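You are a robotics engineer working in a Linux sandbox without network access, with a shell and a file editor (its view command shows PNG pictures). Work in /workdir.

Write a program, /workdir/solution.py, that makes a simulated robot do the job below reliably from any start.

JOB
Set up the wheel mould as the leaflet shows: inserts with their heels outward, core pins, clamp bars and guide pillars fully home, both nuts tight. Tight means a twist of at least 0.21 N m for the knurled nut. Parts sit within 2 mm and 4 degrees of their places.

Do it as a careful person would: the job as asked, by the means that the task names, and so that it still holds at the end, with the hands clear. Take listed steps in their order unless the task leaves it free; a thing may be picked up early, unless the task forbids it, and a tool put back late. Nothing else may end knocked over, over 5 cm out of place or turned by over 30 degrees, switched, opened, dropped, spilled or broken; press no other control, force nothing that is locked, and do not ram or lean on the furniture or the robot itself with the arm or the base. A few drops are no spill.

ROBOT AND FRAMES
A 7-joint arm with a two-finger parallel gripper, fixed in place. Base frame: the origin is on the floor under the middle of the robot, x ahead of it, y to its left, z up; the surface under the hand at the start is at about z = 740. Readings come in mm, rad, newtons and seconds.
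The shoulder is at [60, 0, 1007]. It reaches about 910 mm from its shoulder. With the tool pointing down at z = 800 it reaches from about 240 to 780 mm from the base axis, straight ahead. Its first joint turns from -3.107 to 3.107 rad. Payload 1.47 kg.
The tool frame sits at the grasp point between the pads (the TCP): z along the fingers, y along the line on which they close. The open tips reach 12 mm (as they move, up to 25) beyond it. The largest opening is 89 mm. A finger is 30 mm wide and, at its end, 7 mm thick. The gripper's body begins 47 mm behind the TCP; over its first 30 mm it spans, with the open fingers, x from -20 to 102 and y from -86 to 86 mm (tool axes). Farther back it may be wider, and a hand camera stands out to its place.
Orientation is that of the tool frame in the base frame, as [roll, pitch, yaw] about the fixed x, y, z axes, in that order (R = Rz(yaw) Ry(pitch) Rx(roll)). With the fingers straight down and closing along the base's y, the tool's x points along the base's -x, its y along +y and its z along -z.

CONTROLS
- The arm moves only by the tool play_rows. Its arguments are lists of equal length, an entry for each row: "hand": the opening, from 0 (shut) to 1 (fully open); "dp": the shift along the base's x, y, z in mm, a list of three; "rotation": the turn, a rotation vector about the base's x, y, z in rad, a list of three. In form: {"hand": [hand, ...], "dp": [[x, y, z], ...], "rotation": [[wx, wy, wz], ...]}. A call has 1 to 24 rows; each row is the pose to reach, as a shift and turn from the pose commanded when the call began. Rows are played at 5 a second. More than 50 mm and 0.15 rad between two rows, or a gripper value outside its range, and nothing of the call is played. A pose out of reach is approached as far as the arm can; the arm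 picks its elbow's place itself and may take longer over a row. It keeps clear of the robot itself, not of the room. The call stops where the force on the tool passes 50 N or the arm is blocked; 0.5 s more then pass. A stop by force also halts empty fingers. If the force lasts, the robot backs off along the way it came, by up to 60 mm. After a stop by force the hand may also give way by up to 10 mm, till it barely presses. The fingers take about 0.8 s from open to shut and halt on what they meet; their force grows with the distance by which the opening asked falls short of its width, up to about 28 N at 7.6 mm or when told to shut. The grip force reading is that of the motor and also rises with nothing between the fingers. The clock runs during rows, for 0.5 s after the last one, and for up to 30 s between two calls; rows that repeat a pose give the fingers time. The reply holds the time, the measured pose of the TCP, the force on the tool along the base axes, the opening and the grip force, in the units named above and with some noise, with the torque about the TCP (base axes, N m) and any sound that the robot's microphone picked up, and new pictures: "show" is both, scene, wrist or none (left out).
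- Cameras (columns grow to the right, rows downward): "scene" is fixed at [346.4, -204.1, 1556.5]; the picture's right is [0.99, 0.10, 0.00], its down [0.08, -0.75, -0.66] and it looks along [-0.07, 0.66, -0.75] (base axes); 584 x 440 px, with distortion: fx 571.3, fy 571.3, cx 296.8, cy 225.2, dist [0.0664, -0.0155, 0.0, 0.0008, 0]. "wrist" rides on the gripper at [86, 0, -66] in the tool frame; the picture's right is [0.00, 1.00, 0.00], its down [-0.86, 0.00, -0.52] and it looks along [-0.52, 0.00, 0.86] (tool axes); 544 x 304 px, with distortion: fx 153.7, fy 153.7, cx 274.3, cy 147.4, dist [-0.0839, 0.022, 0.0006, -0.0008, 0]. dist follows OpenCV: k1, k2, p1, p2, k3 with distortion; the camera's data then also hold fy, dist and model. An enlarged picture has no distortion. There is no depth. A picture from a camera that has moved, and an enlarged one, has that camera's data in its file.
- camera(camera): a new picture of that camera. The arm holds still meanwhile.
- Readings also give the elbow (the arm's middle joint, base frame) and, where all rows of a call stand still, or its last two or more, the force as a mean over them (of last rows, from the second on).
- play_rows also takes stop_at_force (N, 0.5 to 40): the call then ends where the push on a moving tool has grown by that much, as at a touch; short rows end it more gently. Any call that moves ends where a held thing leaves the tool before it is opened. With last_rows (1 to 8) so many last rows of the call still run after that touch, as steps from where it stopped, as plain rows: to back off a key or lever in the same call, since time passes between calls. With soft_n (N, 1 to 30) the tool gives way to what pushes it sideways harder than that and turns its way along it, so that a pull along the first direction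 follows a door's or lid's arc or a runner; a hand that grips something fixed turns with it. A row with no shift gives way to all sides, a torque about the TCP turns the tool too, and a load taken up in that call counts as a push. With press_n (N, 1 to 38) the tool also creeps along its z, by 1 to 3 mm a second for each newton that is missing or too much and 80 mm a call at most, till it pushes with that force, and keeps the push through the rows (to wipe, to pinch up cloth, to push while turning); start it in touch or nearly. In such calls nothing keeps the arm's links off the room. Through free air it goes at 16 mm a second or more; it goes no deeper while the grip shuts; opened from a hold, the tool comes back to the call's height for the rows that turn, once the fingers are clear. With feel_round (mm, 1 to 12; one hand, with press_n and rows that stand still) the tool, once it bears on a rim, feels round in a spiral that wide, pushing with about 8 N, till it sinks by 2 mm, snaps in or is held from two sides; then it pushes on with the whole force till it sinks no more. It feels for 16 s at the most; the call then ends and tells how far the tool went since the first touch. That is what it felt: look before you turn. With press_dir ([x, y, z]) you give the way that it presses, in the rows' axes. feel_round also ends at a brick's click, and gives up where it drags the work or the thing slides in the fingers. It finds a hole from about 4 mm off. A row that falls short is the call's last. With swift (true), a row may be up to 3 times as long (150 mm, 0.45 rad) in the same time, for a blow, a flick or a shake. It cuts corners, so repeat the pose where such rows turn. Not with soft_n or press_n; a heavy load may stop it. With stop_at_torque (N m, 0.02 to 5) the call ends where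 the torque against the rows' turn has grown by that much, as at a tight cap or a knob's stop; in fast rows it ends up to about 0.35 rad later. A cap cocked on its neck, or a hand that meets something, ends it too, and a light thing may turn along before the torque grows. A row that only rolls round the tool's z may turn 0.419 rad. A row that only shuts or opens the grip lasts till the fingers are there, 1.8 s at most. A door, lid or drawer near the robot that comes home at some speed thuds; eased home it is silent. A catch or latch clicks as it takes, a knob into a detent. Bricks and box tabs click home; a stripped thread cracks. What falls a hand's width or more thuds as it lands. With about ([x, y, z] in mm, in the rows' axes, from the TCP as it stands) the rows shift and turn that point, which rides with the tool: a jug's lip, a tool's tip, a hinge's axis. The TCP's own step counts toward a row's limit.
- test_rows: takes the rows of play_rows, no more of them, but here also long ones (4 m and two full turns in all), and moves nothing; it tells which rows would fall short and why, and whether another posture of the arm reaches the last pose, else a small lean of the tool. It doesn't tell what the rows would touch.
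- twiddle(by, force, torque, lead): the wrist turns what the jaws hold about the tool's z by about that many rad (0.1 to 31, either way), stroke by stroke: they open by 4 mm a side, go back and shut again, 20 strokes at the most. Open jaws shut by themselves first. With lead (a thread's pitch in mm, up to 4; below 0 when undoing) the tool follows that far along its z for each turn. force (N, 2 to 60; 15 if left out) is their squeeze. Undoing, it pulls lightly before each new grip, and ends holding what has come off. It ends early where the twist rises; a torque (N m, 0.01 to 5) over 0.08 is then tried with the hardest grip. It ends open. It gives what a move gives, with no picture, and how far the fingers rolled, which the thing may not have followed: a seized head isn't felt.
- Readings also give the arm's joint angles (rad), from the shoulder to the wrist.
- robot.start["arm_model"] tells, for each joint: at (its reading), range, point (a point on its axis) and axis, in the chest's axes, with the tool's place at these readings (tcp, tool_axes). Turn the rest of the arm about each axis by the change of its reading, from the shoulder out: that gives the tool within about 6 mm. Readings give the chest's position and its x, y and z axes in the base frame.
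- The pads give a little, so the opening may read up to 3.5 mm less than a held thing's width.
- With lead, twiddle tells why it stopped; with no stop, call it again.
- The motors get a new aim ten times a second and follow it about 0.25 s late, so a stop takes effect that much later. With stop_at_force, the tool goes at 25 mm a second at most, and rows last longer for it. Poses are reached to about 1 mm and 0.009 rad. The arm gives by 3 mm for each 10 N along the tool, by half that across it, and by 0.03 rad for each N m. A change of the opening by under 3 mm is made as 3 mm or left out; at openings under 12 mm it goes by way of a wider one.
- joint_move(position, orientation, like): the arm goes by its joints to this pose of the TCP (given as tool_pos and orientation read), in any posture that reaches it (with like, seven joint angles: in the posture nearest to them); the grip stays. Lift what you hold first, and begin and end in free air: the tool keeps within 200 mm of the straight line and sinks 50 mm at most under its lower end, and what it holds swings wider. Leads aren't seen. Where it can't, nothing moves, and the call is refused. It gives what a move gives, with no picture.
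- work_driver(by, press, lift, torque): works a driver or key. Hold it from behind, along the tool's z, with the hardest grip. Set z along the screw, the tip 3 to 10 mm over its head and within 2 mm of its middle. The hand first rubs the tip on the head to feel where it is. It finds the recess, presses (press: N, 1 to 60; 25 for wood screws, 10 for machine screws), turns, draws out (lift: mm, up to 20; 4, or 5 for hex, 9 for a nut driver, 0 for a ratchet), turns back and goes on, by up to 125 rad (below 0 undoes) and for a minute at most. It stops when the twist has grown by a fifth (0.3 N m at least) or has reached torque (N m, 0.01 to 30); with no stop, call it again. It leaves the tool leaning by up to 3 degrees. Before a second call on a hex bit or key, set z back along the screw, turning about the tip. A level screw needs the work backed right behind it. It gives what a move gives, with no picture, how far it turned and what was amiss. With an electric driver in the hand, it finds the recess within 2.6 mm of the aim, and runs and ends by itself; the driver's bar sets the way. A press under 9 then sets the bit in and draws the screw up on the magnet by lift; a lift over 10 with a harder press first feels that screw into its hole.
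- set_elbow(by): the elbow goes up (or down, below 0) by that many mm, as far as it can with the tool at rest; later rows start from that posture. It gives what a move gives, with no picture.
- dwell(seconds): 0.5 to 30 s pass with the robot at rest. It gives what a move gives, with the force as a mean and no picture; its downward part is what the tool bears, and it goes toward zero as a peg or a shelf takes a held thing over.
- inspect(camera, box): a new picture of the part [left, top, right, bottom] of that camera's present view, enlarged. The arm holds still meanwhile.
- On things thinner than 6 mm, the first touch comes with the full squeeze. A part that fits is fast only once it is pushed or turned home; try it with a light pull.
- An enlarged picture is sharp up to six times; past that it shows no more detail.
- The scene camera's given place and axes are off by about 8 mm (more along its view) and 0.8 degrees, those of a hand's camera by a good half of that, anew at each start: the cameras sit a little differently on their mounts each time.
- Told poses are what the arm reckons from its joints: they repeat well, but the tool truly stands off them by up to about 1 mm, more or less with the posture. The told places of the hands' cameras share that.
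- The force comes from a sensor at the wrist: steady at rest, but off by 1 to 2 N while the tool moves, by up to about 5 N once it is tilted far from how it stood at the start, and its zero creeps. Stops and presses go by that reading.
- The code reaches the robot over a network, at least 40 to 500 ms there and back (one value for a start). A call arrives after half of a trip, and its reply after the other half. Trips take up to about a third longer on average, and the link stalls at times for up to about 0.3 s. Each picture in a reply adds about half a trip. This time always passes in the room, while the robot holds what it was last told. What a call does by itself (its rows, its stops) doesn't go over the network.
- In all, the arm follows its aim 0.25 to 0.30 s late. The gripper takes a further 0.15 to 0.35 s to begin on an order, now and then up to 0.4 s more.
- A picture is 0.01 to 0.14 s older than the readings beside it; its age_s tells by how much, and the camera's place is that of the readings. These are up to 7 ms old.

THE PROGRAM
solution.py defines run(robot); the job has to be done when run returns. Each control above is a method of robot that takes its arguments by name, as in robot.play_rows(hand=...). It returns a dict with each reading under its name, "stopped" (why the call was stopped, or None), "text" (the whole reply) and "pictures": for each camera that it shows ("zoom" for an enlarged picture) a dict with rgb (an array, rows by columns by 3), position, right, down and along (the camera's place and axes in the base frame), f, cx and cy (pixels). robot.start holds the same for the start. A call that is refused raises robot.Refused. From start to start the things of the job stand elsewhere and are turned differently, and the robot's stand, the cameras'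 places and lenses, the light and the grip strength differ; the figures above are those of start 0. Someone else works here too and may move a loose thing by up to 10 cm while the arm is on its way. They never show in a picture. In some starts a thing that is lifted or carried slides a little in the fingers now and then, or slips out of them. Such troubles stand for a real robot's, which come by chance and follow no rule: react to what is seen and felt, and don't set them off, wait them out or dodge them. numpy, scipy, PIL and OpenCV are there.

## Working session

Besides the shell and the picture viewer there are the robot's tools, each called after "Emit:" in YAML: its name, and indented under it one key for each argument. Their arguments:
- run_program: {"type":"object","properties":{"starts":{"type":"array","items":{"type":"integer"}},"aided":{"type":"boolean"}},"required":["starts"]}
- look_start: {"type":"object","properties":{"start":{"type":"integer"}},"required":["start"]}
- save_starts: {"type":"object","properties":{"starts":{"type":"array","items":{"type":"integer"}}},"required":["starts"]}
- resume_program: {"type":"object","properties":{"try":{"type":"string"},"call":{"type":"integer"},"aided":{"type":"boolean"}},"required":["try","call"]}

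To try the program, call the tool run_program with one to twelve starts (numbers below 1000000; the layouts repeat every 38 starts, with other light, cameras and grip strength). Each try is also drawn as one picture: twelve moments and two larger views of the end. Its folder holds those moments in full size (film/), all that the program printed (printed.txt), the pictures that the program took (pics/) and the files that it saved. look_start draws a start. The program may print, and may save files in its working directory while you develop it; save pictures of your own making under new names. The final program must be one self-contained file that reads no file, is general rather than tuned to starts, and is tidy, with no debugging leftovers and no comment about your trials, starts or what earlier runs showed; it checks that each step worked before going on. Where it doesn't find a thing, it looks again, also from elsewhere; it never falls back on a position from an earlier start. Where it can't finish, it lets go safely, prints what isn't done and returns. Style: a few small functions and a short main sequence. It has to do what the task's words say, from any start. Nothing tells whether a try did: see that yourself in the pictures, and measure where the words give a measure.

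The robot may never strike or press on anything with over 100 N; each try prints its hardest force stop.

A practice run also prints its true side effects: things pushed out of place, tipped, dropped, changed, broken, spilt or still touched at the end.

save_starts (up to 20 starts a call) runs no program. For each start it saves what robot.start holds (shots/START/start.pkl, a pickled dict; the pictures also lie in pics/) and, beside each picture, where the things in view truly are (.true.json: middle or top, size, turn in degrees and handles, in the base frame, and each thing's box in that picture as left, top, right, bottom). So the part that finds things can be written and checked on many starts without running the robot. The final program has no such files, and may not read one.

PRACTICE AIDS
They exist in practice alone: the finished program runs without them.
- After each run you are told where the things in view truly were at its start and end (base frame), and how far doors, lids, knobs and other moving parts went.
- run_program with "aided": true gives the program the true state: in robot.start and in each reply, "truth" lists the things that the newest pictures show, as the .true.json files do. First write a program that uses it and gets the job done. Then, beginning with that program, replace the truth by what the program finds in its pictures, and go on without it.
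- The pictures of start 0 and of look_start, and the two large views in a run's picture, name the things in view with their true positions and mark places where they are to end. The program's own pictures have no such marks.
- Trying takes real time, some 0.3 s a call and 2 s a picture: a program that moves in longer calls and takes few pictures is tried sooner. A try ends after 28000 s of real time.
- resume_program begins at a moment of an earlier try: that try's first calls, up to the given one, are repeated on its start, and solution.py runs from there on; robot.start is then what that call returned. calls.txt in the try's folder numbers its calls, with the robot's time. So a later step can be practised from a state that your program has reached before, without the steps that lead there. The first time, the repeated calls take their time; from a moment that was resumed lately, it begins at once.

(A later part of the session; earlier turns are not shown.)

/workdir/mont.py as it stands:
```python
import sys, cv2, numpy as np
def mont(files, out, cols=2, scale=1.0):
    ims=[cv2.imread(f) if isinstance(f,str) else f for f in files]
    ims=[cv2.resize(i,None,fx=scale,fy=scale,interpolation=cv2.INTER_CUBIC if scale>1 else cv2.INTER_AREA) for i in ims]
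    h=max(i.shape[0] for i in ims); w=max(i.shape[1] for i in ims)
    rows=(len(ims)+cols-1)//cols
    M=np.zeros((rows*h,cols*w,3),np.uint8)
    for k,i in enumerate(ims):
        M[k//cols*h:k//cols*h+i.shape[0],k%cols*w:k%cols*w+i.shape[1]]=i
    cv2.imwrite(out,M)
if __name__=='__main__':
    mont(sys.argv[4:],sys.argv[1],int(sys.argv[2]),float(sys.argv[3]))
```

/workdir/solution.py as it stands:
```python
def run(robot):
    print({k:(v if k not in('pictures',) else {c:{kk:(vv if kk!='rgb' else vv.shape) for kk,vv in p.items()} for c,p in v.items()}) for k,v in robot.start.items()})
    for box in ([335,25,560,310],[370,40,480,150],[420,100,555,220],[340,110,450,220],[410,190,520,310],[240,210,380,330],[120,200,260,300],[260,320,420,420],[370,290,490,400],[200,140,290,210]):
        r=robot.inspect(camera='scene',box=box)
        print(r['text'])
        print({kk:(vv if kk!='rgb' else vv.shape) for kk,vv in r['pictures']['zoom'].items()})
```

View /workdir/v/a.png

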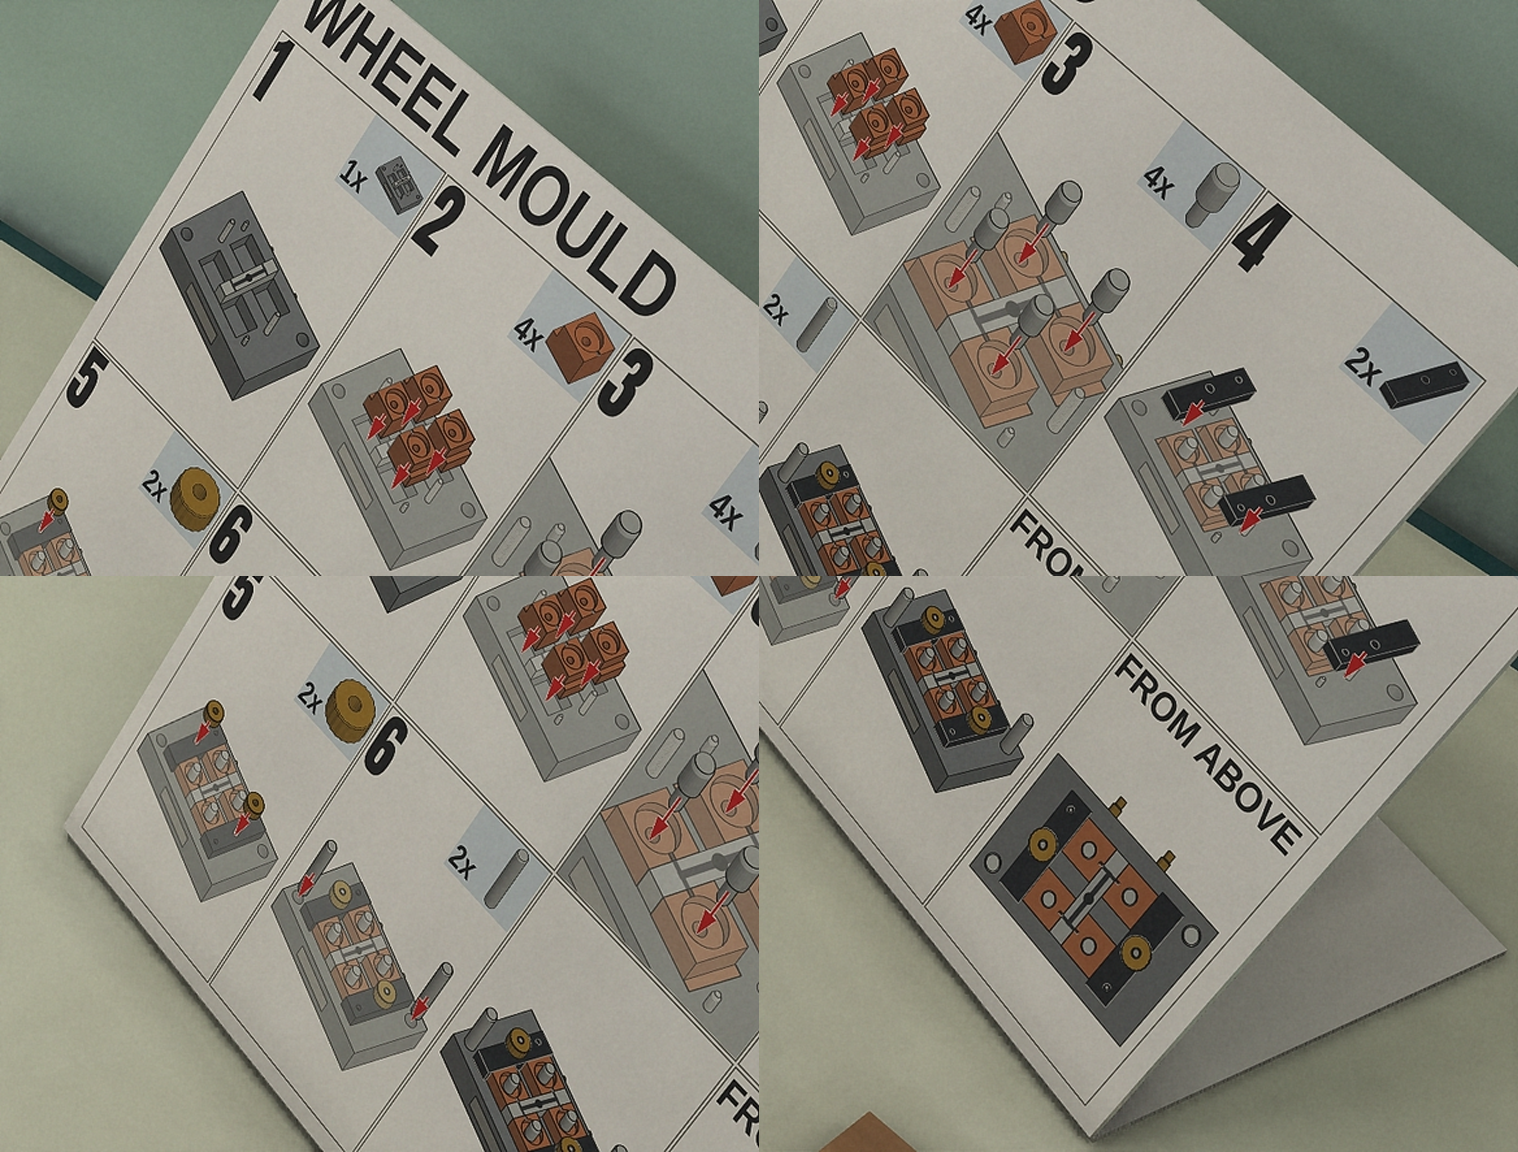

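View /workdir/v/b.png

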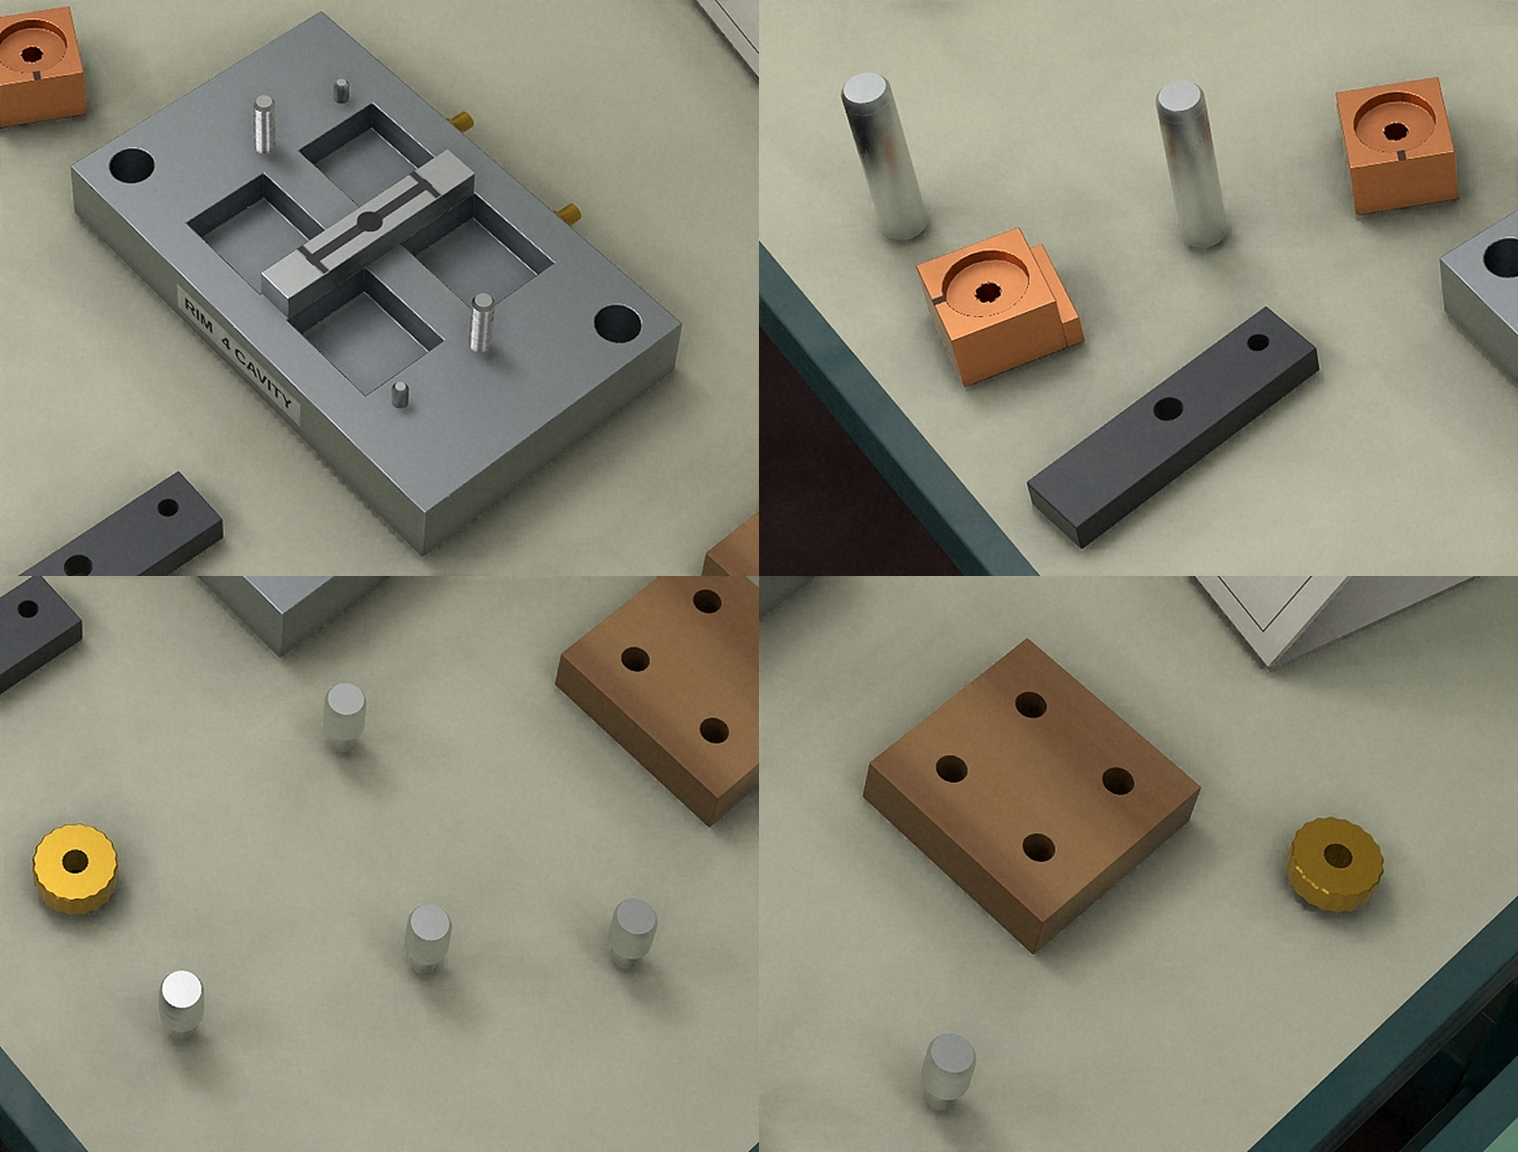

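```bash
cd /workdir; python3 mont.py v/a.png 3 1 shots/{1,2,3,4,5,6,7,8,9}/pics/000_scene.png; python3 mont.py v/b.png 3 1 shots/{10,11,12,13,14,15,16,17,18}/pics/000_scene.png
python3 - <<'E'
import pickle,json,numpy as np
for s in range(20):
    d=pickle.load(open(f'shots/{s}/start.pkl','rb'))
    t=json.load(open(f'shots/{s}/pics/000_scene.true.json'))['things']
    p=d['pictures']['scene']; w=d['pictures']['wrist']
    print(s,d['tool_pos'],d['orientation'],d['chest position'],p['position'],p['along'],p['f'],p['rgb'].shape,w['f'],w['rgb'].shape)
    from collections import Counter
    print('   ',dict(Counter(x['name'] for x in t)))
    for x in t:
        if x['name']=='mould bolster': print('   ',x['centre'],x['size'],x['yaw'],x['foot_top_z'])
    print('   ',{(x['name'],tuple(x['size']),tuple(x['foot_top_z']),x['tilt']) for x in t if x['name'] in('cavity insert','core pin','clamp bar','guide pillar','knurled nut')})
E
```

```text
0 [22.6, 385.6, 1066.2] [-3.14, 0.0, -3.14] [-0.1, -0.1, 1007.1] [ 346.4 -204.1 1556.5] [-0.0669  0.6573 -0.7507] 571.3 (440, 584, 3) 153.7 (304, 544, 3)
    {'cavity insert': 4, 'core pin': 4, 'clamp bar': 2, 'guide pillar': 2, 'knurled nut': 2, 'mould bolster': 1, 'red tape gun': 1}
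    [323.0, 423.0, 767.0] [200.0, 139.0, 54.0] -45.0 [740.0, 794.0]
    {('core pin', (14.0, 14.0, 30.0), (740.0, 770.0), 0), ('clamp bar', (26.0, 100.0, 12.0), (740.0, 752.0), 0), ('cavity insert', (42.0, 36.0, 26.0), (740.0, 766.0), 0), ('guide pillar', (16.0, 16.0, 70.0), (740.0, 810.0), 0), ('knurled nut', (28.0, 27.0, 14.0), (740.0, 754.0), 0)}
1 [71.0, 361.3, 1041.2] [3.14, -0.002, -3.14] [0.0, -0.1, 1007.0] [ 516.5 -261.5 1528.8] [-0.1929  0.6521 -0.7332] 547.3 (440, 584, 3) 153.7 (304, 544, 3)
    {'cavity insert': 4, 'core pin': 4, 'clamp bar': 2, 'guide pillar': 2, 'knurled nut': 2, 'mould bolster': 1, 'red tape gun': 1}
    [394.0, 422.0, 767.0] [200.0, 139.0, 54.0] -45.0 [740.0, 794.0]
    {('core pin', (14.0, 14.0, 30.0), (740.0, 770.0), 0), ('clamp bar', (26.0, 100.0, 12.0), (740.0, 752.0), 0), ('cavity insert', (42.0, 36.0, 26.0), (740.0, 766.0), 0), ('guide pillar', (16.0, 16.0, 70.0), (740.0, 810.0), 0), ('knurled nut', (28.0, 27.0, 14.0), (740.0, 754.0), 0)}
2 [415.4, 335.1, 1022.2] [3.141, 0.0, -3.142] [-0.1, 0.2, 1007.1] [ 698.9 -145.9 1369.2] [-0.435   0.6761 -0.5947] 525.2 (440, 584, 3) 153.7 (304, 544, 3)
    {'cavity insert': 4, 'core pin': 4, 'clamp bar': 2, 'guide pillar': 2, 'knurled nut': 2, 'core pin holder': 1, 'mould bolster': 1}
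    [359.0, 529.0, 767.0] [200.0, 139.0, 54.0] -45.0 [740.0, 794.0]
    {('core pin', (14.0, 14.0, 30.0), (740.0, 770.0), 0), ('clamp bar', (26.0, 100.0, 12.0), (740.0, 752.0), 0), ('cavity insert', (42.0, 36.0, 26.0), (740.0, 766.0), 0), ('guide pillar', (16.0, 16.0, 70.0), (740.0, 810.0), 0), ('knurled nut', (28.0, 27.0, 14.0), (740.0, 754.0), 0)}
3 [443.9, 132.8, 1001.5] [3.14, 0.0, 3.138] [0.1, -0.0, 1007.1] [ 293.8  688.4 1543.6] [ 0.0419 -0.6101 -0.7912] 525.9 (440, 584, 3) 153.7 (304, 544, 3)
    {'cavity insert': 4, 'core pin': 4, 'clamp bar': 2, 'guide pillar': 2, 'knurled nut': 2, 'mould bolster': 1, 'core pin holder': 1}
    [478.0, 70.0, 767.0] [200.0, 139.0, 54.0] -90.0 [740.0, 794.0]
    {('core pin', (14.0, 14.0, 30.0), (740.0, 770.0), 0), ('clamp bar', (26.0, 100.0, 12.0), (740.0, 752.0), 0), ('cavity insert', (42.0, 36.0, 26.0), (740.0, 766.0), 0), ('guide pillar', (16.0, 16.0, 70.0), (740.0, 810.0), 0), ('knurled nut', (28.0, 27.0, 14.0), (740.0, 754.0), 0)}
4 [185.1, 305.9, 1060.7] [3.141, 0.0, -3.14] [0.1, -0.0, 1007.0] [-768.4  830.5 1531.5] [ 0.7843 -0.2921 -0.5474] 591.6 (440, 584, 3) 153.7 (304, 544, 3)
    {'cavity insert': 4, 'core pin': 4, 'clamp bar': 2, 'guide pillar': 2, 'knurled nut': 2, 'mould bolster': 1, 'core pin holder': 1}
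    [288.0, 529.0, 767.0] [200.0, 139.0, 54.0] -45.0 [740.0, 794.0]
    {('core pin', (14.0, 14.0, 30.0), (740.0, 770.0), 0), ('clamp bar', (26.0, 100.0, 12.0), (740.0, 752.0), 0), ('cavity insert', (42.0, 36.0, 26.0), (740.0, 766.0), 0), ('guide pillar', (16.0, 16.0, 70.0), (740.0, 810.0), 0), ('knurled nut', (28.0, 27.0, 14.0), (740.0, 754.0), 0)}
5 [230.4, 373.6, 1024.8] [-3.141, 0.0, -3.14] [-0.0, 0.1, 1006.9] [ 334.9 -275.6 1635.9] [ 0.0077  0.6307 -0.776 ] 591.6 (440, 584, 3) 153.7 (304, 544, 3)
    {'cavity insert': 4, 'core pin': 4, 'clamp bar': 2, 'guide pillar': 2, 'knurled nut': 2, 'mould bolster': 1, 'mould leaflet': 1}
    [359.0, 387.0, 767.0] [200.0, 139.0, 54.0] -45.0 [740.0, 794.0]
    {('core pin', (14.0, 14.0, 30.0), (740.0, 770.0), 0), ('clamp bar', (26.0, 100.0, 12.0), (740.0, 752.0), 0), ('cavity insert', (42.0, 36.0, 26.0), (740.0, 766.0), 0), ('guide pillar', (16.0, 16.0, 70.0), (740.0, 810.0), 0), ('knurled nut', (28.0, 27.0, 14.0), (740.0, 754.0), 0)}
6 [455.4, 83.4, 1086.4] [-3.141, 0.0, 3.141] [0.0, 0.0, 1007.1] [-258.9  507.6 1578. ] [ 0.5921 -0.1747 -0.7867] 460.6 (440, 584, 3) 153.7 (304, 544, 3)
    {'cavity insert': 4, 'core pin': 4, 'clamp bar': 2, 'guide pillar': 2, 'knurled nut': 2, 'core pin holder': 1}
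    {('core pin', (14.0, 14.0, 30.0), (740.0, 770.0), 0), ('clamp bar', (26.0, 100.0, 12.0), (740.0, 752.0), 0), ('cavity insert', (42.0, 36.0, 26.0), (740.0, 766.0), 0), ('guide pillar', (16.0, 16.0, 70.0), (740.0, 810.0), 0), ('knurled nut', (28.0, 27.0, 14.0), (740.0, 754.0), 0)}
7 [358.4, -28.0, 1093.8] [-3.135, 0.0, 3.138] [0.0, 0.2, 1007.0] [ 626.7 -480.8 1339.5] [-0.2231  0.8105 -0.5416] 560.4 (440, 584, 3) 153.7 (304, 544, 3)
    {'cavity insert': 4, 'core pin': 4, 'clamp bar': 2, 'guide pillar': 2, 'knurled nut': 2}
    {('core pin', (14.0, 14.0, 30.0), (740.0, 770.0), 0), ('clamp bar', (26.0, 100.0, 12.0), (740.0, 752.0), 0), ('cavity insert', (42.0, 36.0, 26.0), (740.0, 766.0), 0), ('guide pillar', (16.0, 16.0, 70.0), (740.0, 810.0), 0), ('knurled nut', (28.0, 27.0, 14.0), (740.0, 754.0), 0)}
8 [165.3, 366.5, 1092.3] [-3.141, 0.0, -3.14] [-0.0, 0.1, 1006.9] [ 402.9 -177.1 1487.8] [-0.1363  0.6696 -0.7301] 479.5 (440, 584, 3) 153.7 (304, 544, 3)
    {'cavity insert': 4, 'core pin': 4, 'clamp bar': 2, 'guide pillar': 2, 'knurled nut': 2, 'mould bolster': 1}
    [394.0, 493.0, 767.0] [200.0, 139.0, 54.0] -45.0 [740.0, 794.0]
    {('core pin', (14.0, 14.0, 30.0), (740.0, 770.0), 0), ('clamp bar', (26.0, 100.0, 12.0), (740.0, 752.0), 0), ('cavity insert', (42.0, 36.0, 26.0), (740.0, 766.0), 0), ('guide pillar', (16.0, 16.0, 70.0), (740.0, 810.0), 0), ('knurled nut', (28.0, 27.0, 14.0), (740.0, 754.0), 0)}
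9 [360.5, 151.9, 1012.4] [3.14, -0.002, 3.14] [-0.1, -0.1, 1007.0] [-479.2  577.1 1404.4] [ 0.7608 -0.1862 -0.6217] 567.1 (440, 584, 3) 153.7 (304, 544, 3)
    {'cavity insert': 4, 'core pin': 4, 'clamp bar': 2, 'guide pillar': 2, 'knurled nut': 2, 'core pin holder': 1, 'mould bolster': 1}
    [288.0, 458.0, 767.0] [200.0, 139.0, 54.0] -45.0 [740.0, 794.0]
    {('core pin', (14.0, 14.0, 30.0), (740.0, 770.0), 0), ('clamp bar', (26.0, 100.0, 12.0), (740.0, 752.0), 0), ('cavity insert', (42.0, 36.0, 26.0), (740.0, 766.0), 0), ('guide pillar', (16.0, 16.0, 70.0), (740.0, 810.0), 0), ('knurled nut', (28.0, 27.0, 14.0), (740.0, 754.0), 0)}
10 [363.9, 157.8, 1093.3] [3.142, 0.0, 3.14] [-0.0, 0.1, 1007.0] [  62.9  738.6 1385.3] [ 0.5211 -0.6165 -0.5903] 583.8 (440, 584, 3) 153.7 (304, 544, 3)
    {'cavity insert': 4, 'core pin': 4, 'clamp bar': 2, 'guide pillar': 2, 'knurled nut': 2, 'mould bolster': 1}
    [628.0, 170.0, 767.0] [200.0, 139.0, 54.0] -90.0 [740.0, 794.0]
    {('core pin', (14.0, 14.0, 30.0), (740.0, 770.0), 0), ('clamp bar', (26.0, 100.0, 12.0), (740.0, 752.0), 0), ('cavity insert', (42.0, 36.0, 26.0), (740.0, 766.0), 0), ('guide pillar', (16.0, 16.0, 70.0), (740.0, 810.0), 0), ('knurled nut', (28.0, 27.0, 14.0), (740.0, 754.0), 0)}
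11 [428.4, 318.6, 1003.4] [-3.141, 0.0, 3.142] [-0.2, 0.1, 1006.9] [  87.4  853.4 1375. ] [ 0.375  -0.712  -0.5936] 591.6 (440, 584, 3) 153.7 (304, 544, 3)
    {'cavity insert': 4, 'core pin': 4, 'clamp bar': 2, 'guide pillar': 2, 'knurled nut': 2, 'mould bolster': 1, 'shipping label': 1}
    [528.0, 170.0, 767.0] [200.0, 139.0, 54.0] -90.0 [740.0, 794.0]
    {('core pin', (14.0, 14.0, 30.0), (740.0, 770.0), 0), ('clamp bar', (26.0, 100.0, 12.0), (740.0, 752.0), 0), ('cavity insert', (42.0, 36.0, 26.0), (740.0, 766.0), 0), ('guide pillar', (16.0, 16.0, 70.0), (740.0, 810.0), 0), ('knurled nut', (28.0, 27.0, 14.0), (740.0, 754.0), 0)}
12 [401.3, 230.3, 1034.2] [-3.141, 0.0, -3.14] [-0.0, 0.0, 1006.9] [ 329.  -284.7 1394.8] [-0.132   0.7731 -0.6204] 481.7 (440, 584, 3) 153.7 (304, 544, 3)
    {'cavity insert': 4, 'core pin': 4, 'clamp bar': 2, 'guide pillar': 2, 'knurled nut': 2, 'core pin holder': 1, 'mould bolster': 1}
    [288.0, 458.0, 767.0] [200.0, 139.0, 54.0] -45.0 [740.0, 794.0]
    {('core pin', (14.0, 14.0, 30.0), (740.0, 770.0), 0), ('clamp bar', (26.0, 100.0, 12.0), (740.0, 752.0), 0), ('cavity insert', (42.0, 36.0, 26.0), (740.0, 766.0), 0), ('guide pillar', (16.0, 16.0, 70.0), (740.0, 810.0), 0), ('knurled nut', (28.0, 27.0, 14.0), (740.0, 754.0), 0)}
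13 [437.8, 245.4, 999.9] [3.141, 0.002, -3.14] [0.0, 0.1, 1006.9] [-388.6  705.1 1361.6] [ 0.7188 -0.2974 -0.6284] 531.9 (440, 584, 3) 153.7 (304, 544, 3)
    {'cavity insert': 4, 'core pin': 4, 'clamp bar': 2, 'guide pillar': 2, 'knurled nut': 2, 'core pin holder': 1, 'mould bolster': 1}
    [253.0, 493.0, 767.0] [200.0, 139.0, 54.0] -45.0 [740.0, 794.0]
    {('core pin', (14.0, 14.0, 30.0), (740.0, 770.0), 0), ('clamp bar', (26.0, 100.0, 12.0), (740.0, 752.0), 0), ('cavity insert', (42.0, 36.0, 26.0), (740.0, 766.0), 0), ('guide pillar', (16.0, 16.0, 70.0), (740.0, 810.0), 0), ('knurled nut', (28.0, 27.0, 14.0), (740.0, 754.0), 0)}
14 [366.3, 120.7, 1092.9] [-3.138, -0.002, 3.142] [0.0, -0.1, 1007.0] [-190.   602.2 1557.4] [ 0.5728 -0.1995 -0.795 ] 447.9 (440, 584, 3) 153.7 (304, 544, 3)
    {'cavity insert': 4, 'core pin': 4, 'clamp bar': 2, 'guide pillar': 2, 'knurled nut': 2}
    {('core pin', (14.0, 14.0, 30.0), (740.0, 770.0), 0), ('clamp bar', (26.0, 100.0, 12.0), (740.0, 752.0), 0), ('cavity insert', (42.0, 36.0, 26.0), (740.0, 766.0), 0), ('guide pillar', (16.0, 16.0, 70.0), (740.0, 810.0), 0), ('knurled nut', (28.0, 27.0, 14.0), (740.0, 754.0), 0)}
15 [166.6, 395.7, 1031.1] [3.142, 0.0, 3.141] [-0.0, -0.0, 1006.9] [-423.5  625.  1441.8] [ 0.7379 -0.2369 -0.632 ] 591.6 (440, 584, 3) 153.7 (304, 544, 3)
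    {'cavity insert': 4, 'core pin': 4, 'clamp bar': 2, 'guide pillar': 2, 'knurled nut': 2, 'mould bolster': 1}
    [359.0, 458.0, 767.0] [200.0, 139.0, 54.0] -45.0 [740.0, 794.0]
    {('core pin', (14.0, 14.0, 30.0), (740.0, 770.0), 0), ('clamp bar', (26.0, 100.0, 12.0), (740.0, 752.0), 0), ('cavity insert', (42.0, 36.0, 26.0), (740.0, 766.0), 0), ('guide pillar', (16.0, 16.0, 70.0), (740.0, 810.0), 0), ('knurled nut', (28.0, 27.0, 14.0), (740.0, 754.0), 0)}
16 [383.2, 259.1, 1053.9] [-3.141, -0.002, 3.14] [-0.0, -0.2, 1007.0] [-629.1  654.1 1601.3] [ 0.7476 -0.2245 -0.625 ] 591.6 (440, 584, 3) 153.7 (304, 544, 3)
    {'cavity insert': 4, 'core pin': 4, 'clamp bar': 2, 'guide pillar': 2, 'knurled nut': 2, 'mould bolster': 1, 'core pin holder': 1}
    [394.0, 422.0, 767.0] [200.0, 139.0, 54.0] -45.0 [740.0, 794.0]
    {('core pin', (14.0, 14.0, 30.0), (740.0, 770.0), 0), ('clamp bar', (26.0, 100.0, 12.0), (740.0, 752.0), 0), ('cavity insert', (42.0, 36.0, 26.0), (740.0, 766.0), 0), ('guide pillar', (16.0, 16.0, 70.0), (740.0, 810.0), 0), ('knurled nut', (28.0, 27.0, 14.0), (740.0, 754.0), 0)}
17 [220.0, 353.5, 1083.5] [3.141, 0.0, -3.139] [0.0, -0.1, 1007.0] [ 677.4  124.7 1578.4] [-0.4198  0.4439 -0.7917] 483.4 (440, 584, 3) 153.7 (304, 544, 3)
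    {'cavity insert': 4, 'core pin': 4, 'clamp bar': 2, 'guide pillar': 2, 'knurled nut': 2, 'mould bolster': 1, 'core pin holder': 1}
    [323.0, 564.0, 767.0] [200.0, 139.0, 54.0] -45.0 [740.0, 794.0]
    {('core pin', (14.0, 14.0, 30.0), (740.0, 770.0), 0), ('clamp bar', (26.0, 100.0, 12.0), (740.0, 752.0), 0), ('cavity insert', (42.0, 36.0, 26.0), (740.0, 766.0), 0), ('guide pillar', (16.0, 16.0, 70.0), (740.0, 810.0), 0), ('knurled nut', (28.0, 27.0, 14.0), (740.0, 754.0), 0)}
18 [196.7, 309.1, 1093.1] [3.141, 0.0, 3.141] [-0.0, 0.3, 1007.0] [ 577.2  -46.3 1600.3] [-0.3381  0.4955 -0.8001] 467.6 (440, 584, 3) 153.7 (304, 544, 3)
    {'cavity insert': 4, 'core pin': 4, 'clamp bar': 2, 'guide pillar': 2, 'knurled nut': 2, 'mould bolster': 1}
    [359.0, 458.0, 767.0] [200.0, 139.0, 54.0] -45.0 [740.0, 794.0]
    {('core pin', (14.0, 14.0, 30.0), (740.0, 770.0), 0), ('clamp bar', (26.0, 100.0, 12.0), (740.0, 752.0), 0), ('cavity insert', (42.0, 36.0, 26.0), (740.0, 766.0), 0), ('guide pillar', (16.0, 16.0, 70.0), (740.0, 810.0), 0), ('knurled nut', (28.0, 27.0, 14.0), (740.0, 754.0), 0)}
19 [433.5, 113.8, 1053.9] [-3.142, 0.002, 3.142] [-0.0, 0.1, 1006.9] [-673.8  440.  1602.3] [ 0.802  -0.065  -0.5937] 591.6 (440, 584, 3) 153.7 (304, 544, 3)
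    {'cavity insert': 4, 'core pin': 4, 'clamp bar': 2, 'guide pillar': 2, 'knurled nut': 2, 'core pin holder': 1, 'mould bolster': 1}
    [359.0, 387.0, 767.0] [200.0, 139.0, 54.0] -45.0 [740.0, 794.0]
    {('core pin', (14.0, 14.0, 30.0), (740.0, 770.0), 0), ('clamp bar', (26.0, 100.0, 12.0), (740.0, 752.0), 0), ('cavity insert', (42.0, 36.0, 26.0), (740.0, 766.0), 0), ('guide pillar', (16.0, 16.0, 70.0), (740.0, 810.0), 0), ('knurled nut', (28.0, 27.0, 14.0), (740.0, 754.0), 0)}
```

View /workdir/v/a.png

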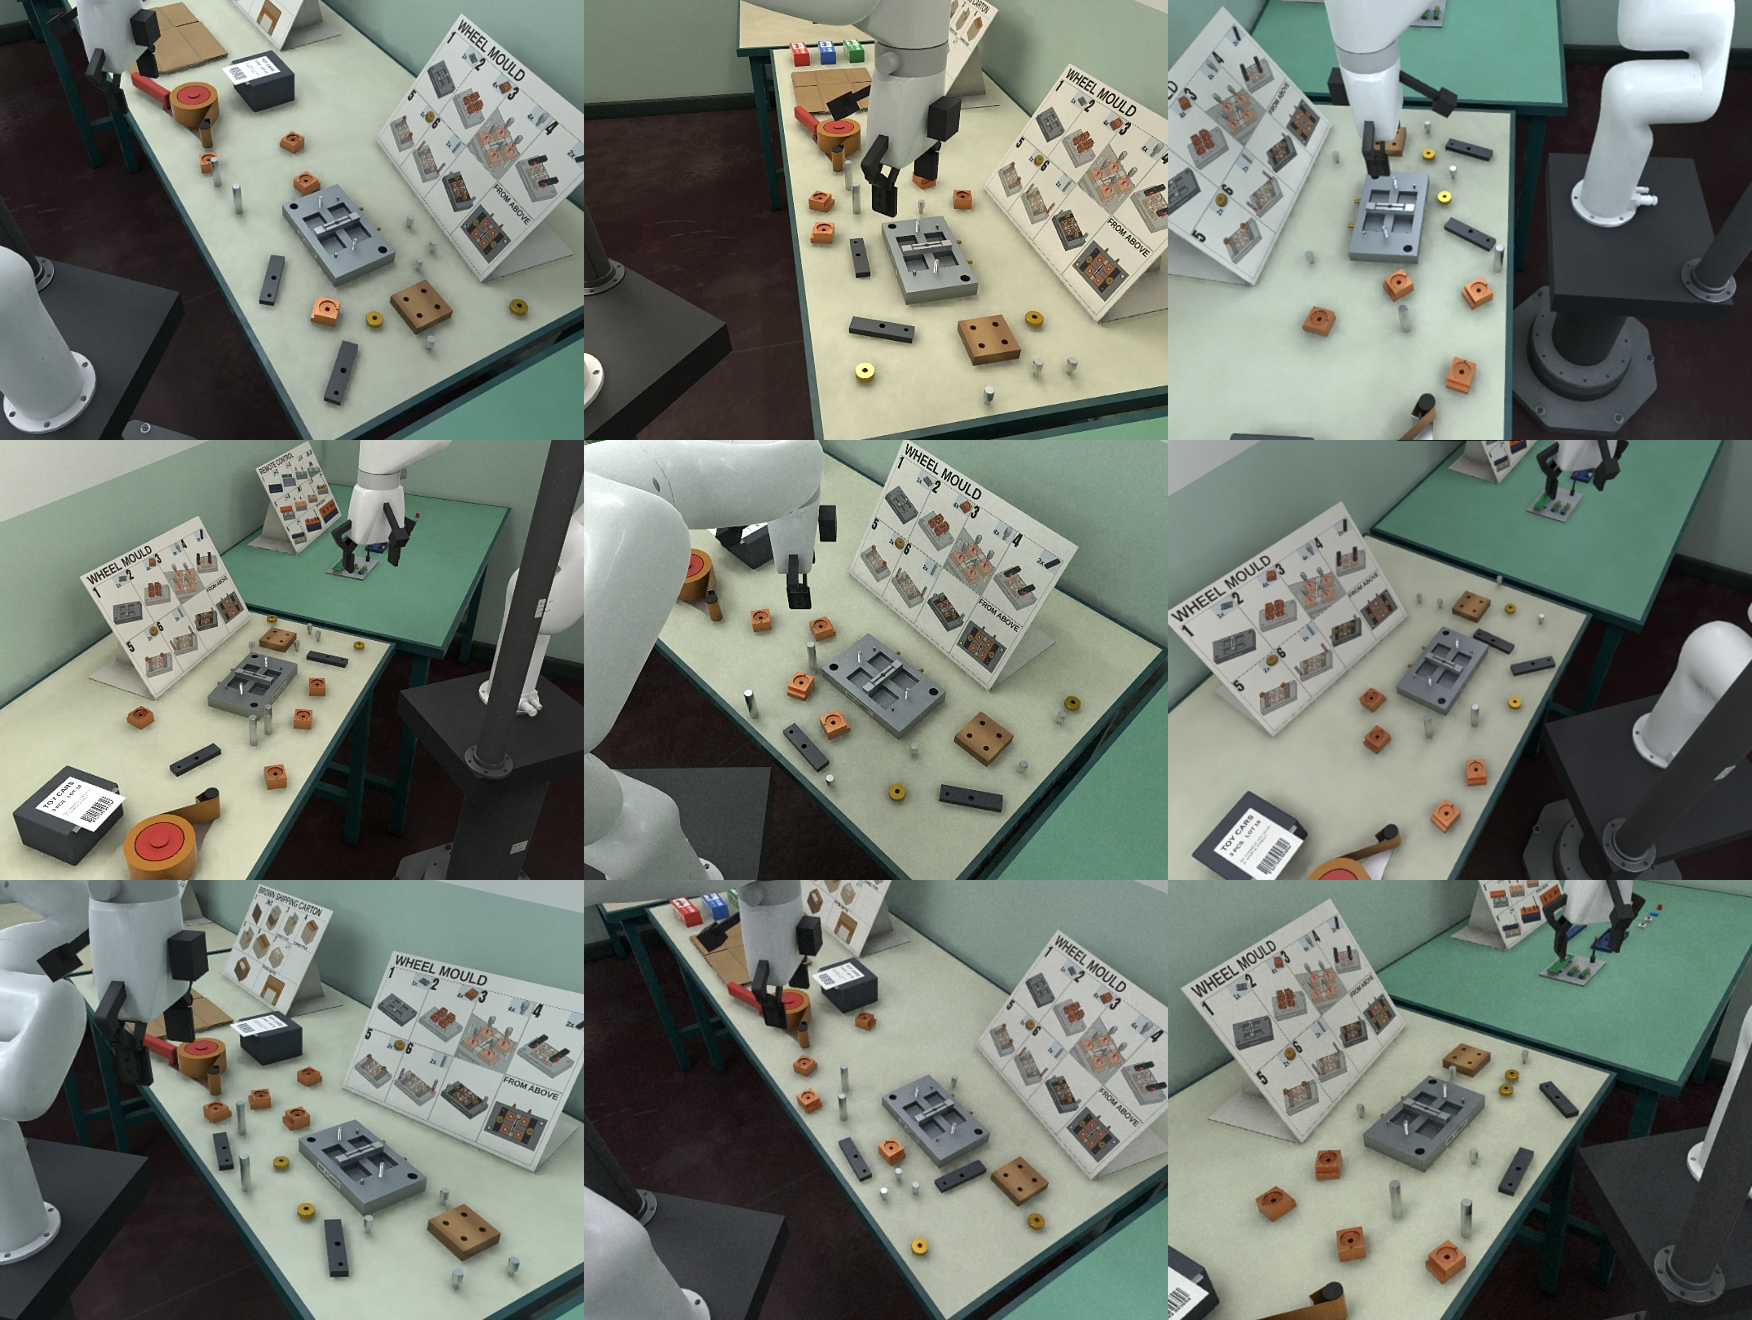

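View /workdir/v/b.png

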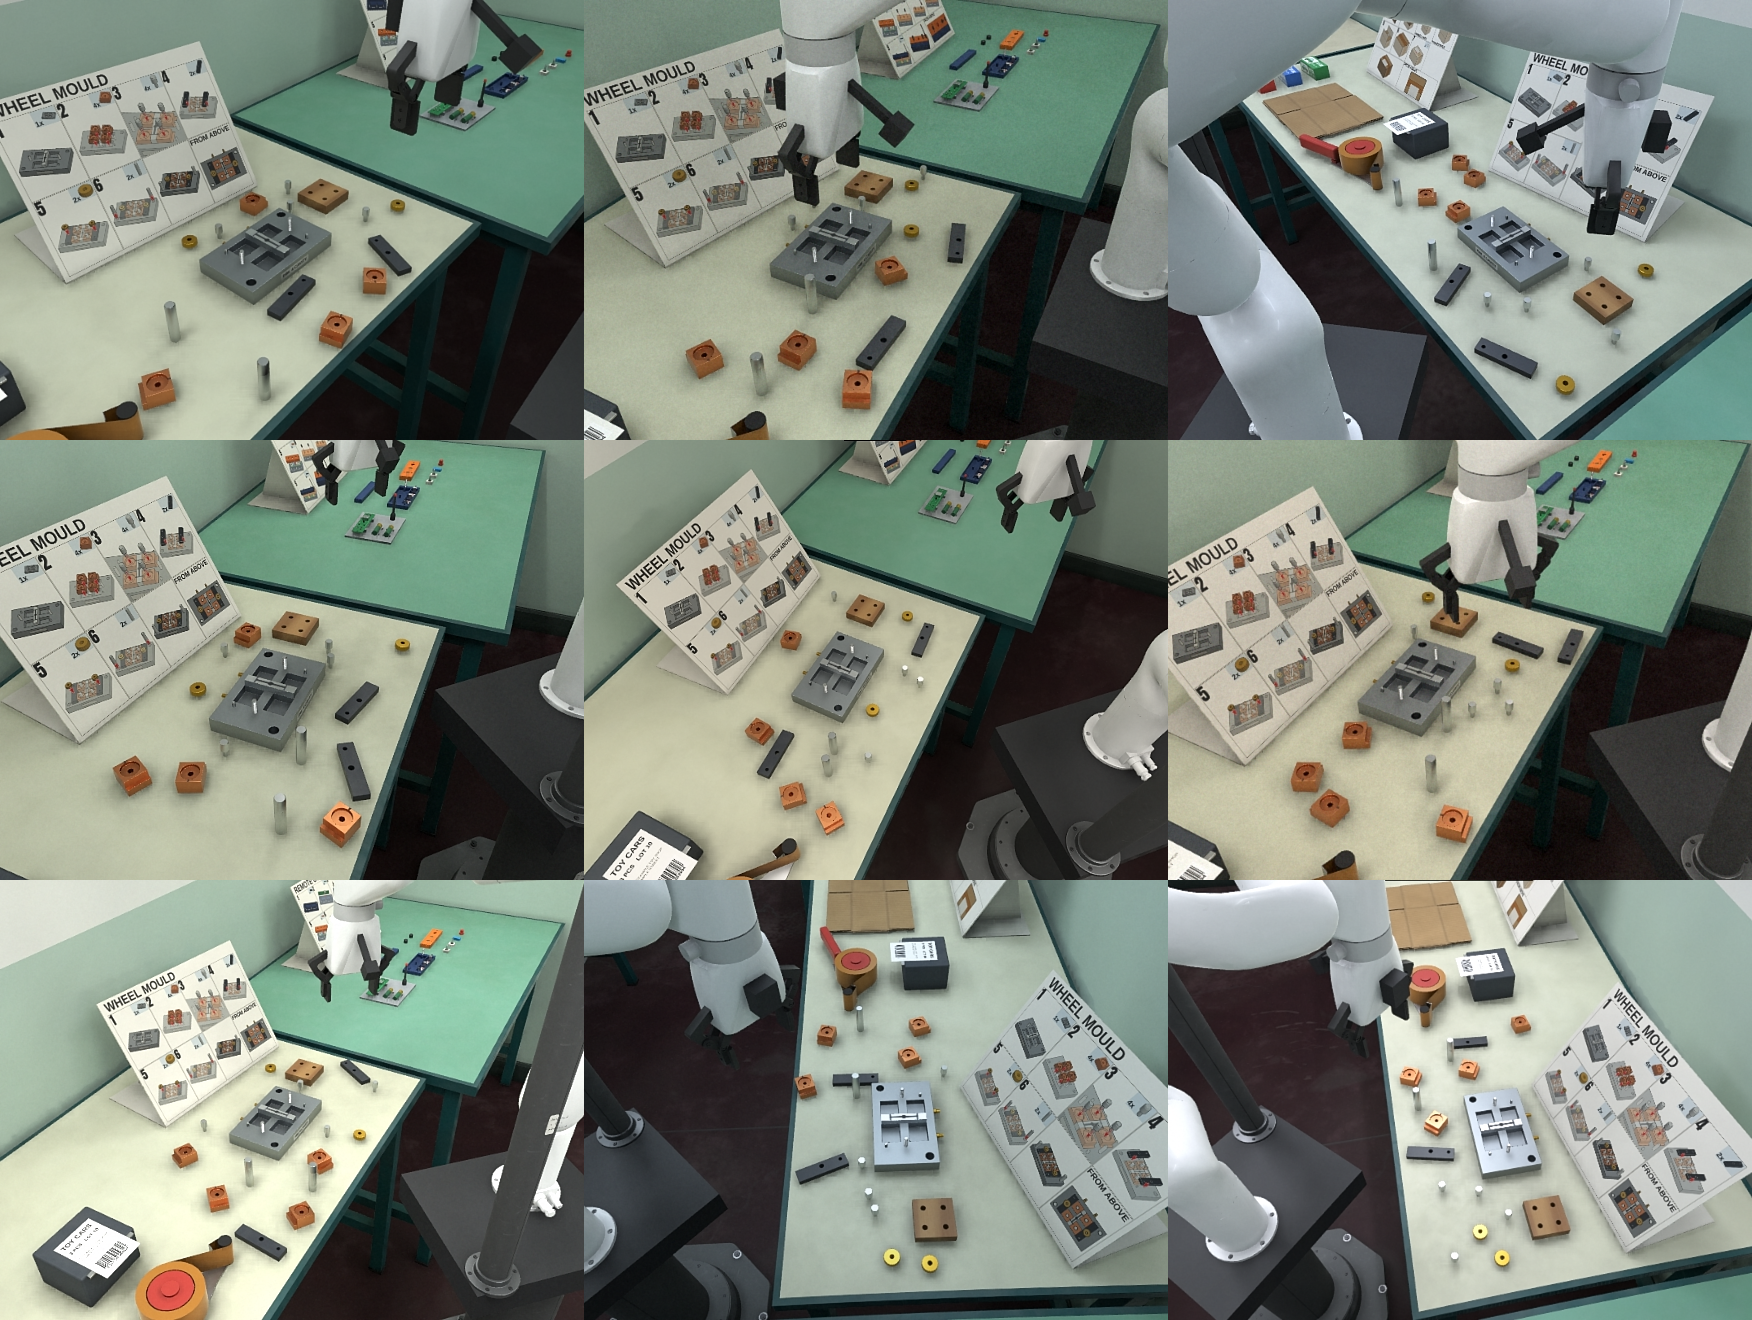

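```bash
cd /workdir; python3 - <<'E'
import pickle,json,numpy as np
for s in range(20):
    d=pickle.load(open(f'shots/{s}/start.pkl','rb'))
    t=json.load(open(f'shots/{s}/pics/000_scene.true.json'))['things']+json.load(open(f'shots/{s}/pics/000_wrist.true.json'))['things']
    b=[x for x in t if x['name']=='mould bolster']
    w=d['pictures']['wrist']
    out=f"{s} {d['joint angles']} {w['cx']} {w['cy']}"
    if b:
        b=b[0]; a=np.radians(b['yaw']); R=np.array([[np.cos(a),np.sin(a)],[-np.sin(a),np.cos(a)]])
        seen=set()
        for x in t:
            if x['name'] not in('cavity insert','core pin','clamp bar','guide pillar','knurled nut','mould bolster') and x['name'] not in seen:
                seen.add(x['name']); out+=f" | {x['name']} {np.round(R@(np.array(x['centre'][:2])-b['centre'][:2]))} {x['size']} {x['yaw']-b['yaw']} {x['foot_top_z']}"
    print(out)
E
cat > lib0.py <<'E'
import numpy as np, cv2, pickle
from scipy.spatial.transform import Rotation as Rot
def down(yaw): return Rot.from_euler('xyz',[np.pi,0,yaw])
class Arm:
    def __init__(s,robot):
        s.r=robot; s.last=robot.start; s.hand=min(1,robot.start['opening']/89); s.log=[]
    @property
    def p(s): return np.array(s.last['tool_pos'])
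    @property
    def R(s): return Rot.from_euler('xyz',s.last['orientation'])
    @property
    def yaw(s): return s.last['orientation'][2]
    def rows(s,dp,rot,hand=None,**k):
        hand=[s.hand]*len(dp) if hand is None else hand
        s.last=s.r.play_rows(hand=[float(h) for h in hand],dp=np.array(dp,float).tolist(),rotation=np.array(rot,float).tolist(),**k)
        s.hand=hand[-1]
        return s.last
    def go(s,p,yaw=None,step=40,hand=None,**k):
        p=np.array(p,float)
        if hand is not None: s.hand=hand
        while True:
            turn=0
            if yaw is not None:
                j=s.last['joint angles']
                az=lambda q:np.arctan2(q[1],q[0]-60)
                j7=j[6]+az(p)-az(s.p)
                turn=(yaw-s.yaw+np.pi)%(2*np.pi)-np.pi
                if abs(j7-turn)>3.1: turn-=np.sign(turn)*2*np.pi
            d=p-s.p
            fix=(down(s.yaw)*s.R.inv()).as_rotvec()
            n=int(max(1,np.ceil(np.linalg.norm(d)/step),np.ceil(abs(turn)/0.14)))
            m=min(n,22)
            f=[(i+1)/n for i in range(m)]
            s.rows([d*t for t in f],[(Rot.from_rotvec([0,0,turn*t])*Rot.from_rotvec(fix*t)).as_rotvec() for t in f],**k)
            if s.last['stopped']: print('stopped',s.last['stopped']); return s.last
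            if m==n: return s.last
    def shot(s,name,box=None,cam='wrist'):
        r=s.r.camera(camera=cam) if box is None else s.r.inspect(camera=cam,box=[int(b) for b in box])
        pic=list(r['pictures'].values())[0]
        s.log.append(dict(name=name,pic=pic,p=s.p,o=s.last['orientation'],opening=s.last['opening'],truth=r.get('truth'),j=s.last['joint angles']))
        return pic
    def zoom(s,name,pt,half,cam='wrist'):
        if cam=='wrist':
            R=s.R.as_matrix(); pos=s.p+R@[86,0,-66]; ax=np.array([R@[0,1,0],R@[-.8564,0,-.5163],R@[-.5163,0,.8564]]); c=s.r.start['pictures']['wrist']
        else:
            c=s.r.start['pictures']['scene']; pos=c['position']; ax=np.array([c['right'],c['down'],c['along']])
        q=ax@(np.array(pt)-pos); u=q[:2]/q[2]; r2=u@u; u=u*(1+c['dist'][0]*r2+c['dist'][1]*r2*r2)*c['f']+[c['cx'],c['cy']]
        H,W=c['rgb'].shape[:2]
        h=half*c['f']/q[2]; w=h*W/H
        return s.shot(name,[max(0,u[0]-w),max(0,u[1]-h),min(W,u[0]+w),min(H,u[1]+h)],cam)
    def save(s): pickle.dump(s.log,open('log.pkl','wb'))
E
cp lib0.py solution.py; cat >> solution.py <<'E'
def run(robot):
    a=Arm(robot)
    T=robot.start['truth']
    b=[x for x in T if x['name']=='mould bolster'][0]
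    c=np.array(b['centre']); by=np.radians(b['yaw'])
    a.go([c[0],c[1],1000],by-np.pi/2+0.3)
    print(a.last['text'])
    r=robot.camera(camera='wrist'); print(r['text'], list(r))
    for k,dy in enumerate([-np.pi/2+0.3,0,np.pi/2,np.pi]):
        a.go([c[0],c[1],900],by+dy)
        print(a.p,a.last['orientation'],a.last['joint angles'])
        a.shot('full'); a.zoom('bol',[c[0],c[1],765],90)
        a.go([c[0],c[1],840],by+dy)
        print(a.p,a.last['orientation'],a.last['joint angles'])
        a.shot('full'); a.zoom('bol',[c[0],c[1],765],60)
    for h in (1,0.6,0.4,0.2,0):
        a.rows([[0,0,0]]*3,[[0,0,0]]*3,[h]*3)
        print(h,a.last['opening'],a.last['finger_force'])
        a.zoom('grip',a.p+[0,0,20],90,'scene')
        a.zoom('gripw',a.p+[0,0,-10],35)
    print(robot.test_rows(hand=[0,0],dp=[[0,0,100],[900,0,0]],rotation=[[0,0,0],[0,0,0]]))
    a.save()
E
```

```text
0 [1.658, -0.309, 0.007, 2.072, 0.002, 1.381, -1.478] 274.3 147.4 | red tape gun [-514. -120.] [307.0, 125.0, 58.0] 20.0 [740.0, 798.0]
1 [1.536, -0.4, 0.003, 2.22, 0.003, 1.321, -1.606] 274.3 147.4 | red tape gun [-515. -119.] [307.0, 125.0, 58.0] 20.0 [740.0, 798.0]
2 [0.726, 0.035, 0.031, 1.841, -0.002, 1.265, -2.384] 274.3 147.4 | core pin holder [205.  33.] [72.0, 72.0, 20.0] 0.0 [740.0, 760.0]
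3 [1.642, -0.6, -1.075, 2.157, -0.536, 1.333, -2.347] 274.3 147.4 | core pin holder [205.  32.] [72.0, 72.0, 20.0] 0.0 [740.0, 760.0]
4 [1.171, -0.506, 0.009, 2.246, 0.003, 1.401, -1.965] 274.3 147.4 | core pin holder [205.  33.] [72.0, 72.0, 20.0] 0.0 [740.0, 760.0]
5 [1.162, -0.229, -0.019, 2.115, -0.003, 1.255, -1.997] 274.3 147.4 | mould leaflet [-54. 239.] [420.0, 193.0, 265.0] -5.0 [740.0, 1005.0]
6 [1.602, -0.646, -1.002, 1.927, -0.532, 1.595, -2.45] 274.3 147.4
7 [-1.506, -1.082, 0.721, 2.149, 0.653, 1.871, 2.255] 274.3 147.4
8 [1.239, -0.325, 0.042, 2.011, 0.014, 1.456, -1.864] 274.3 147.4
9 [1.056, -0.552, -0.48, 2.358, -0.253, 1.293, -2.429] 274.3 147.4 | core pin holder [205.  33.] [72.0, 72.0, 20.0] 0.0 [740.0, 760.0]
10 [0.99, -0.501, -0.38, 2.11, -0.18, 1.503, -2.475] 274.3 147.4
11 [0.665, 0.037, 0.049, 1.892, -0.002, 1.213, -2.426] 274.3 147.4 | shipping label [-485.   47.] [76.0, 114.0, 0.0] 0.0 [814.0, 816.0]
12 [0.846, -0.232, -0.227, 2.086, -0.054, 1.283, -2.501] 274.3 147.4 | core pin holder [205.  33.] [72.0, 72.0, 20.0] 0.0 [740.0, 760.0]
13 [0.574, -0.084, 0.002, 2.04, -0.002, 1.185, -2.567] 274.3 147.4 | core pin holder [205.  33.] [72.0, 72.0, 20.0] 0.0 [740.0, 760.0]
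14 [1.183, -0.627, -0.56, 2.133, -0.318, 1.56, -2.424] 274.3 147.4
15 [1.299, -0.234, 0.009, 2.101, 0.002, 1.272, -1.836] 274.3 147.4
16 [0.794, -0.222, -0.106, 2.023, -0.023, 1.34, -2.445] 274.3 147.4 | core pin holder [204.  33.] [72.0, 72.0, 20.0] 0.0 [740.0, 760.0]
17 [1.157, -0.305, -0.009, 2.019, -0.003, 1.429, -1.995] 274.3 147.4 | core pin holder [205.  33.] [72.0, 72.0, 20.0] 0.0 [740.0, 760.0]
18 [1.115, -0.469, 0.028, 2.126, 0.014, 1.485, -2.002] 274.3 147.4
19 [1.578, -0.653, -0.956, 2.068, -0.522, 1.497, -2.367] 274.3 147.4 | core pin holder [205.  33.] [72.0, 72.0, 20.0] 0.0 [740.0, 760.0]
```

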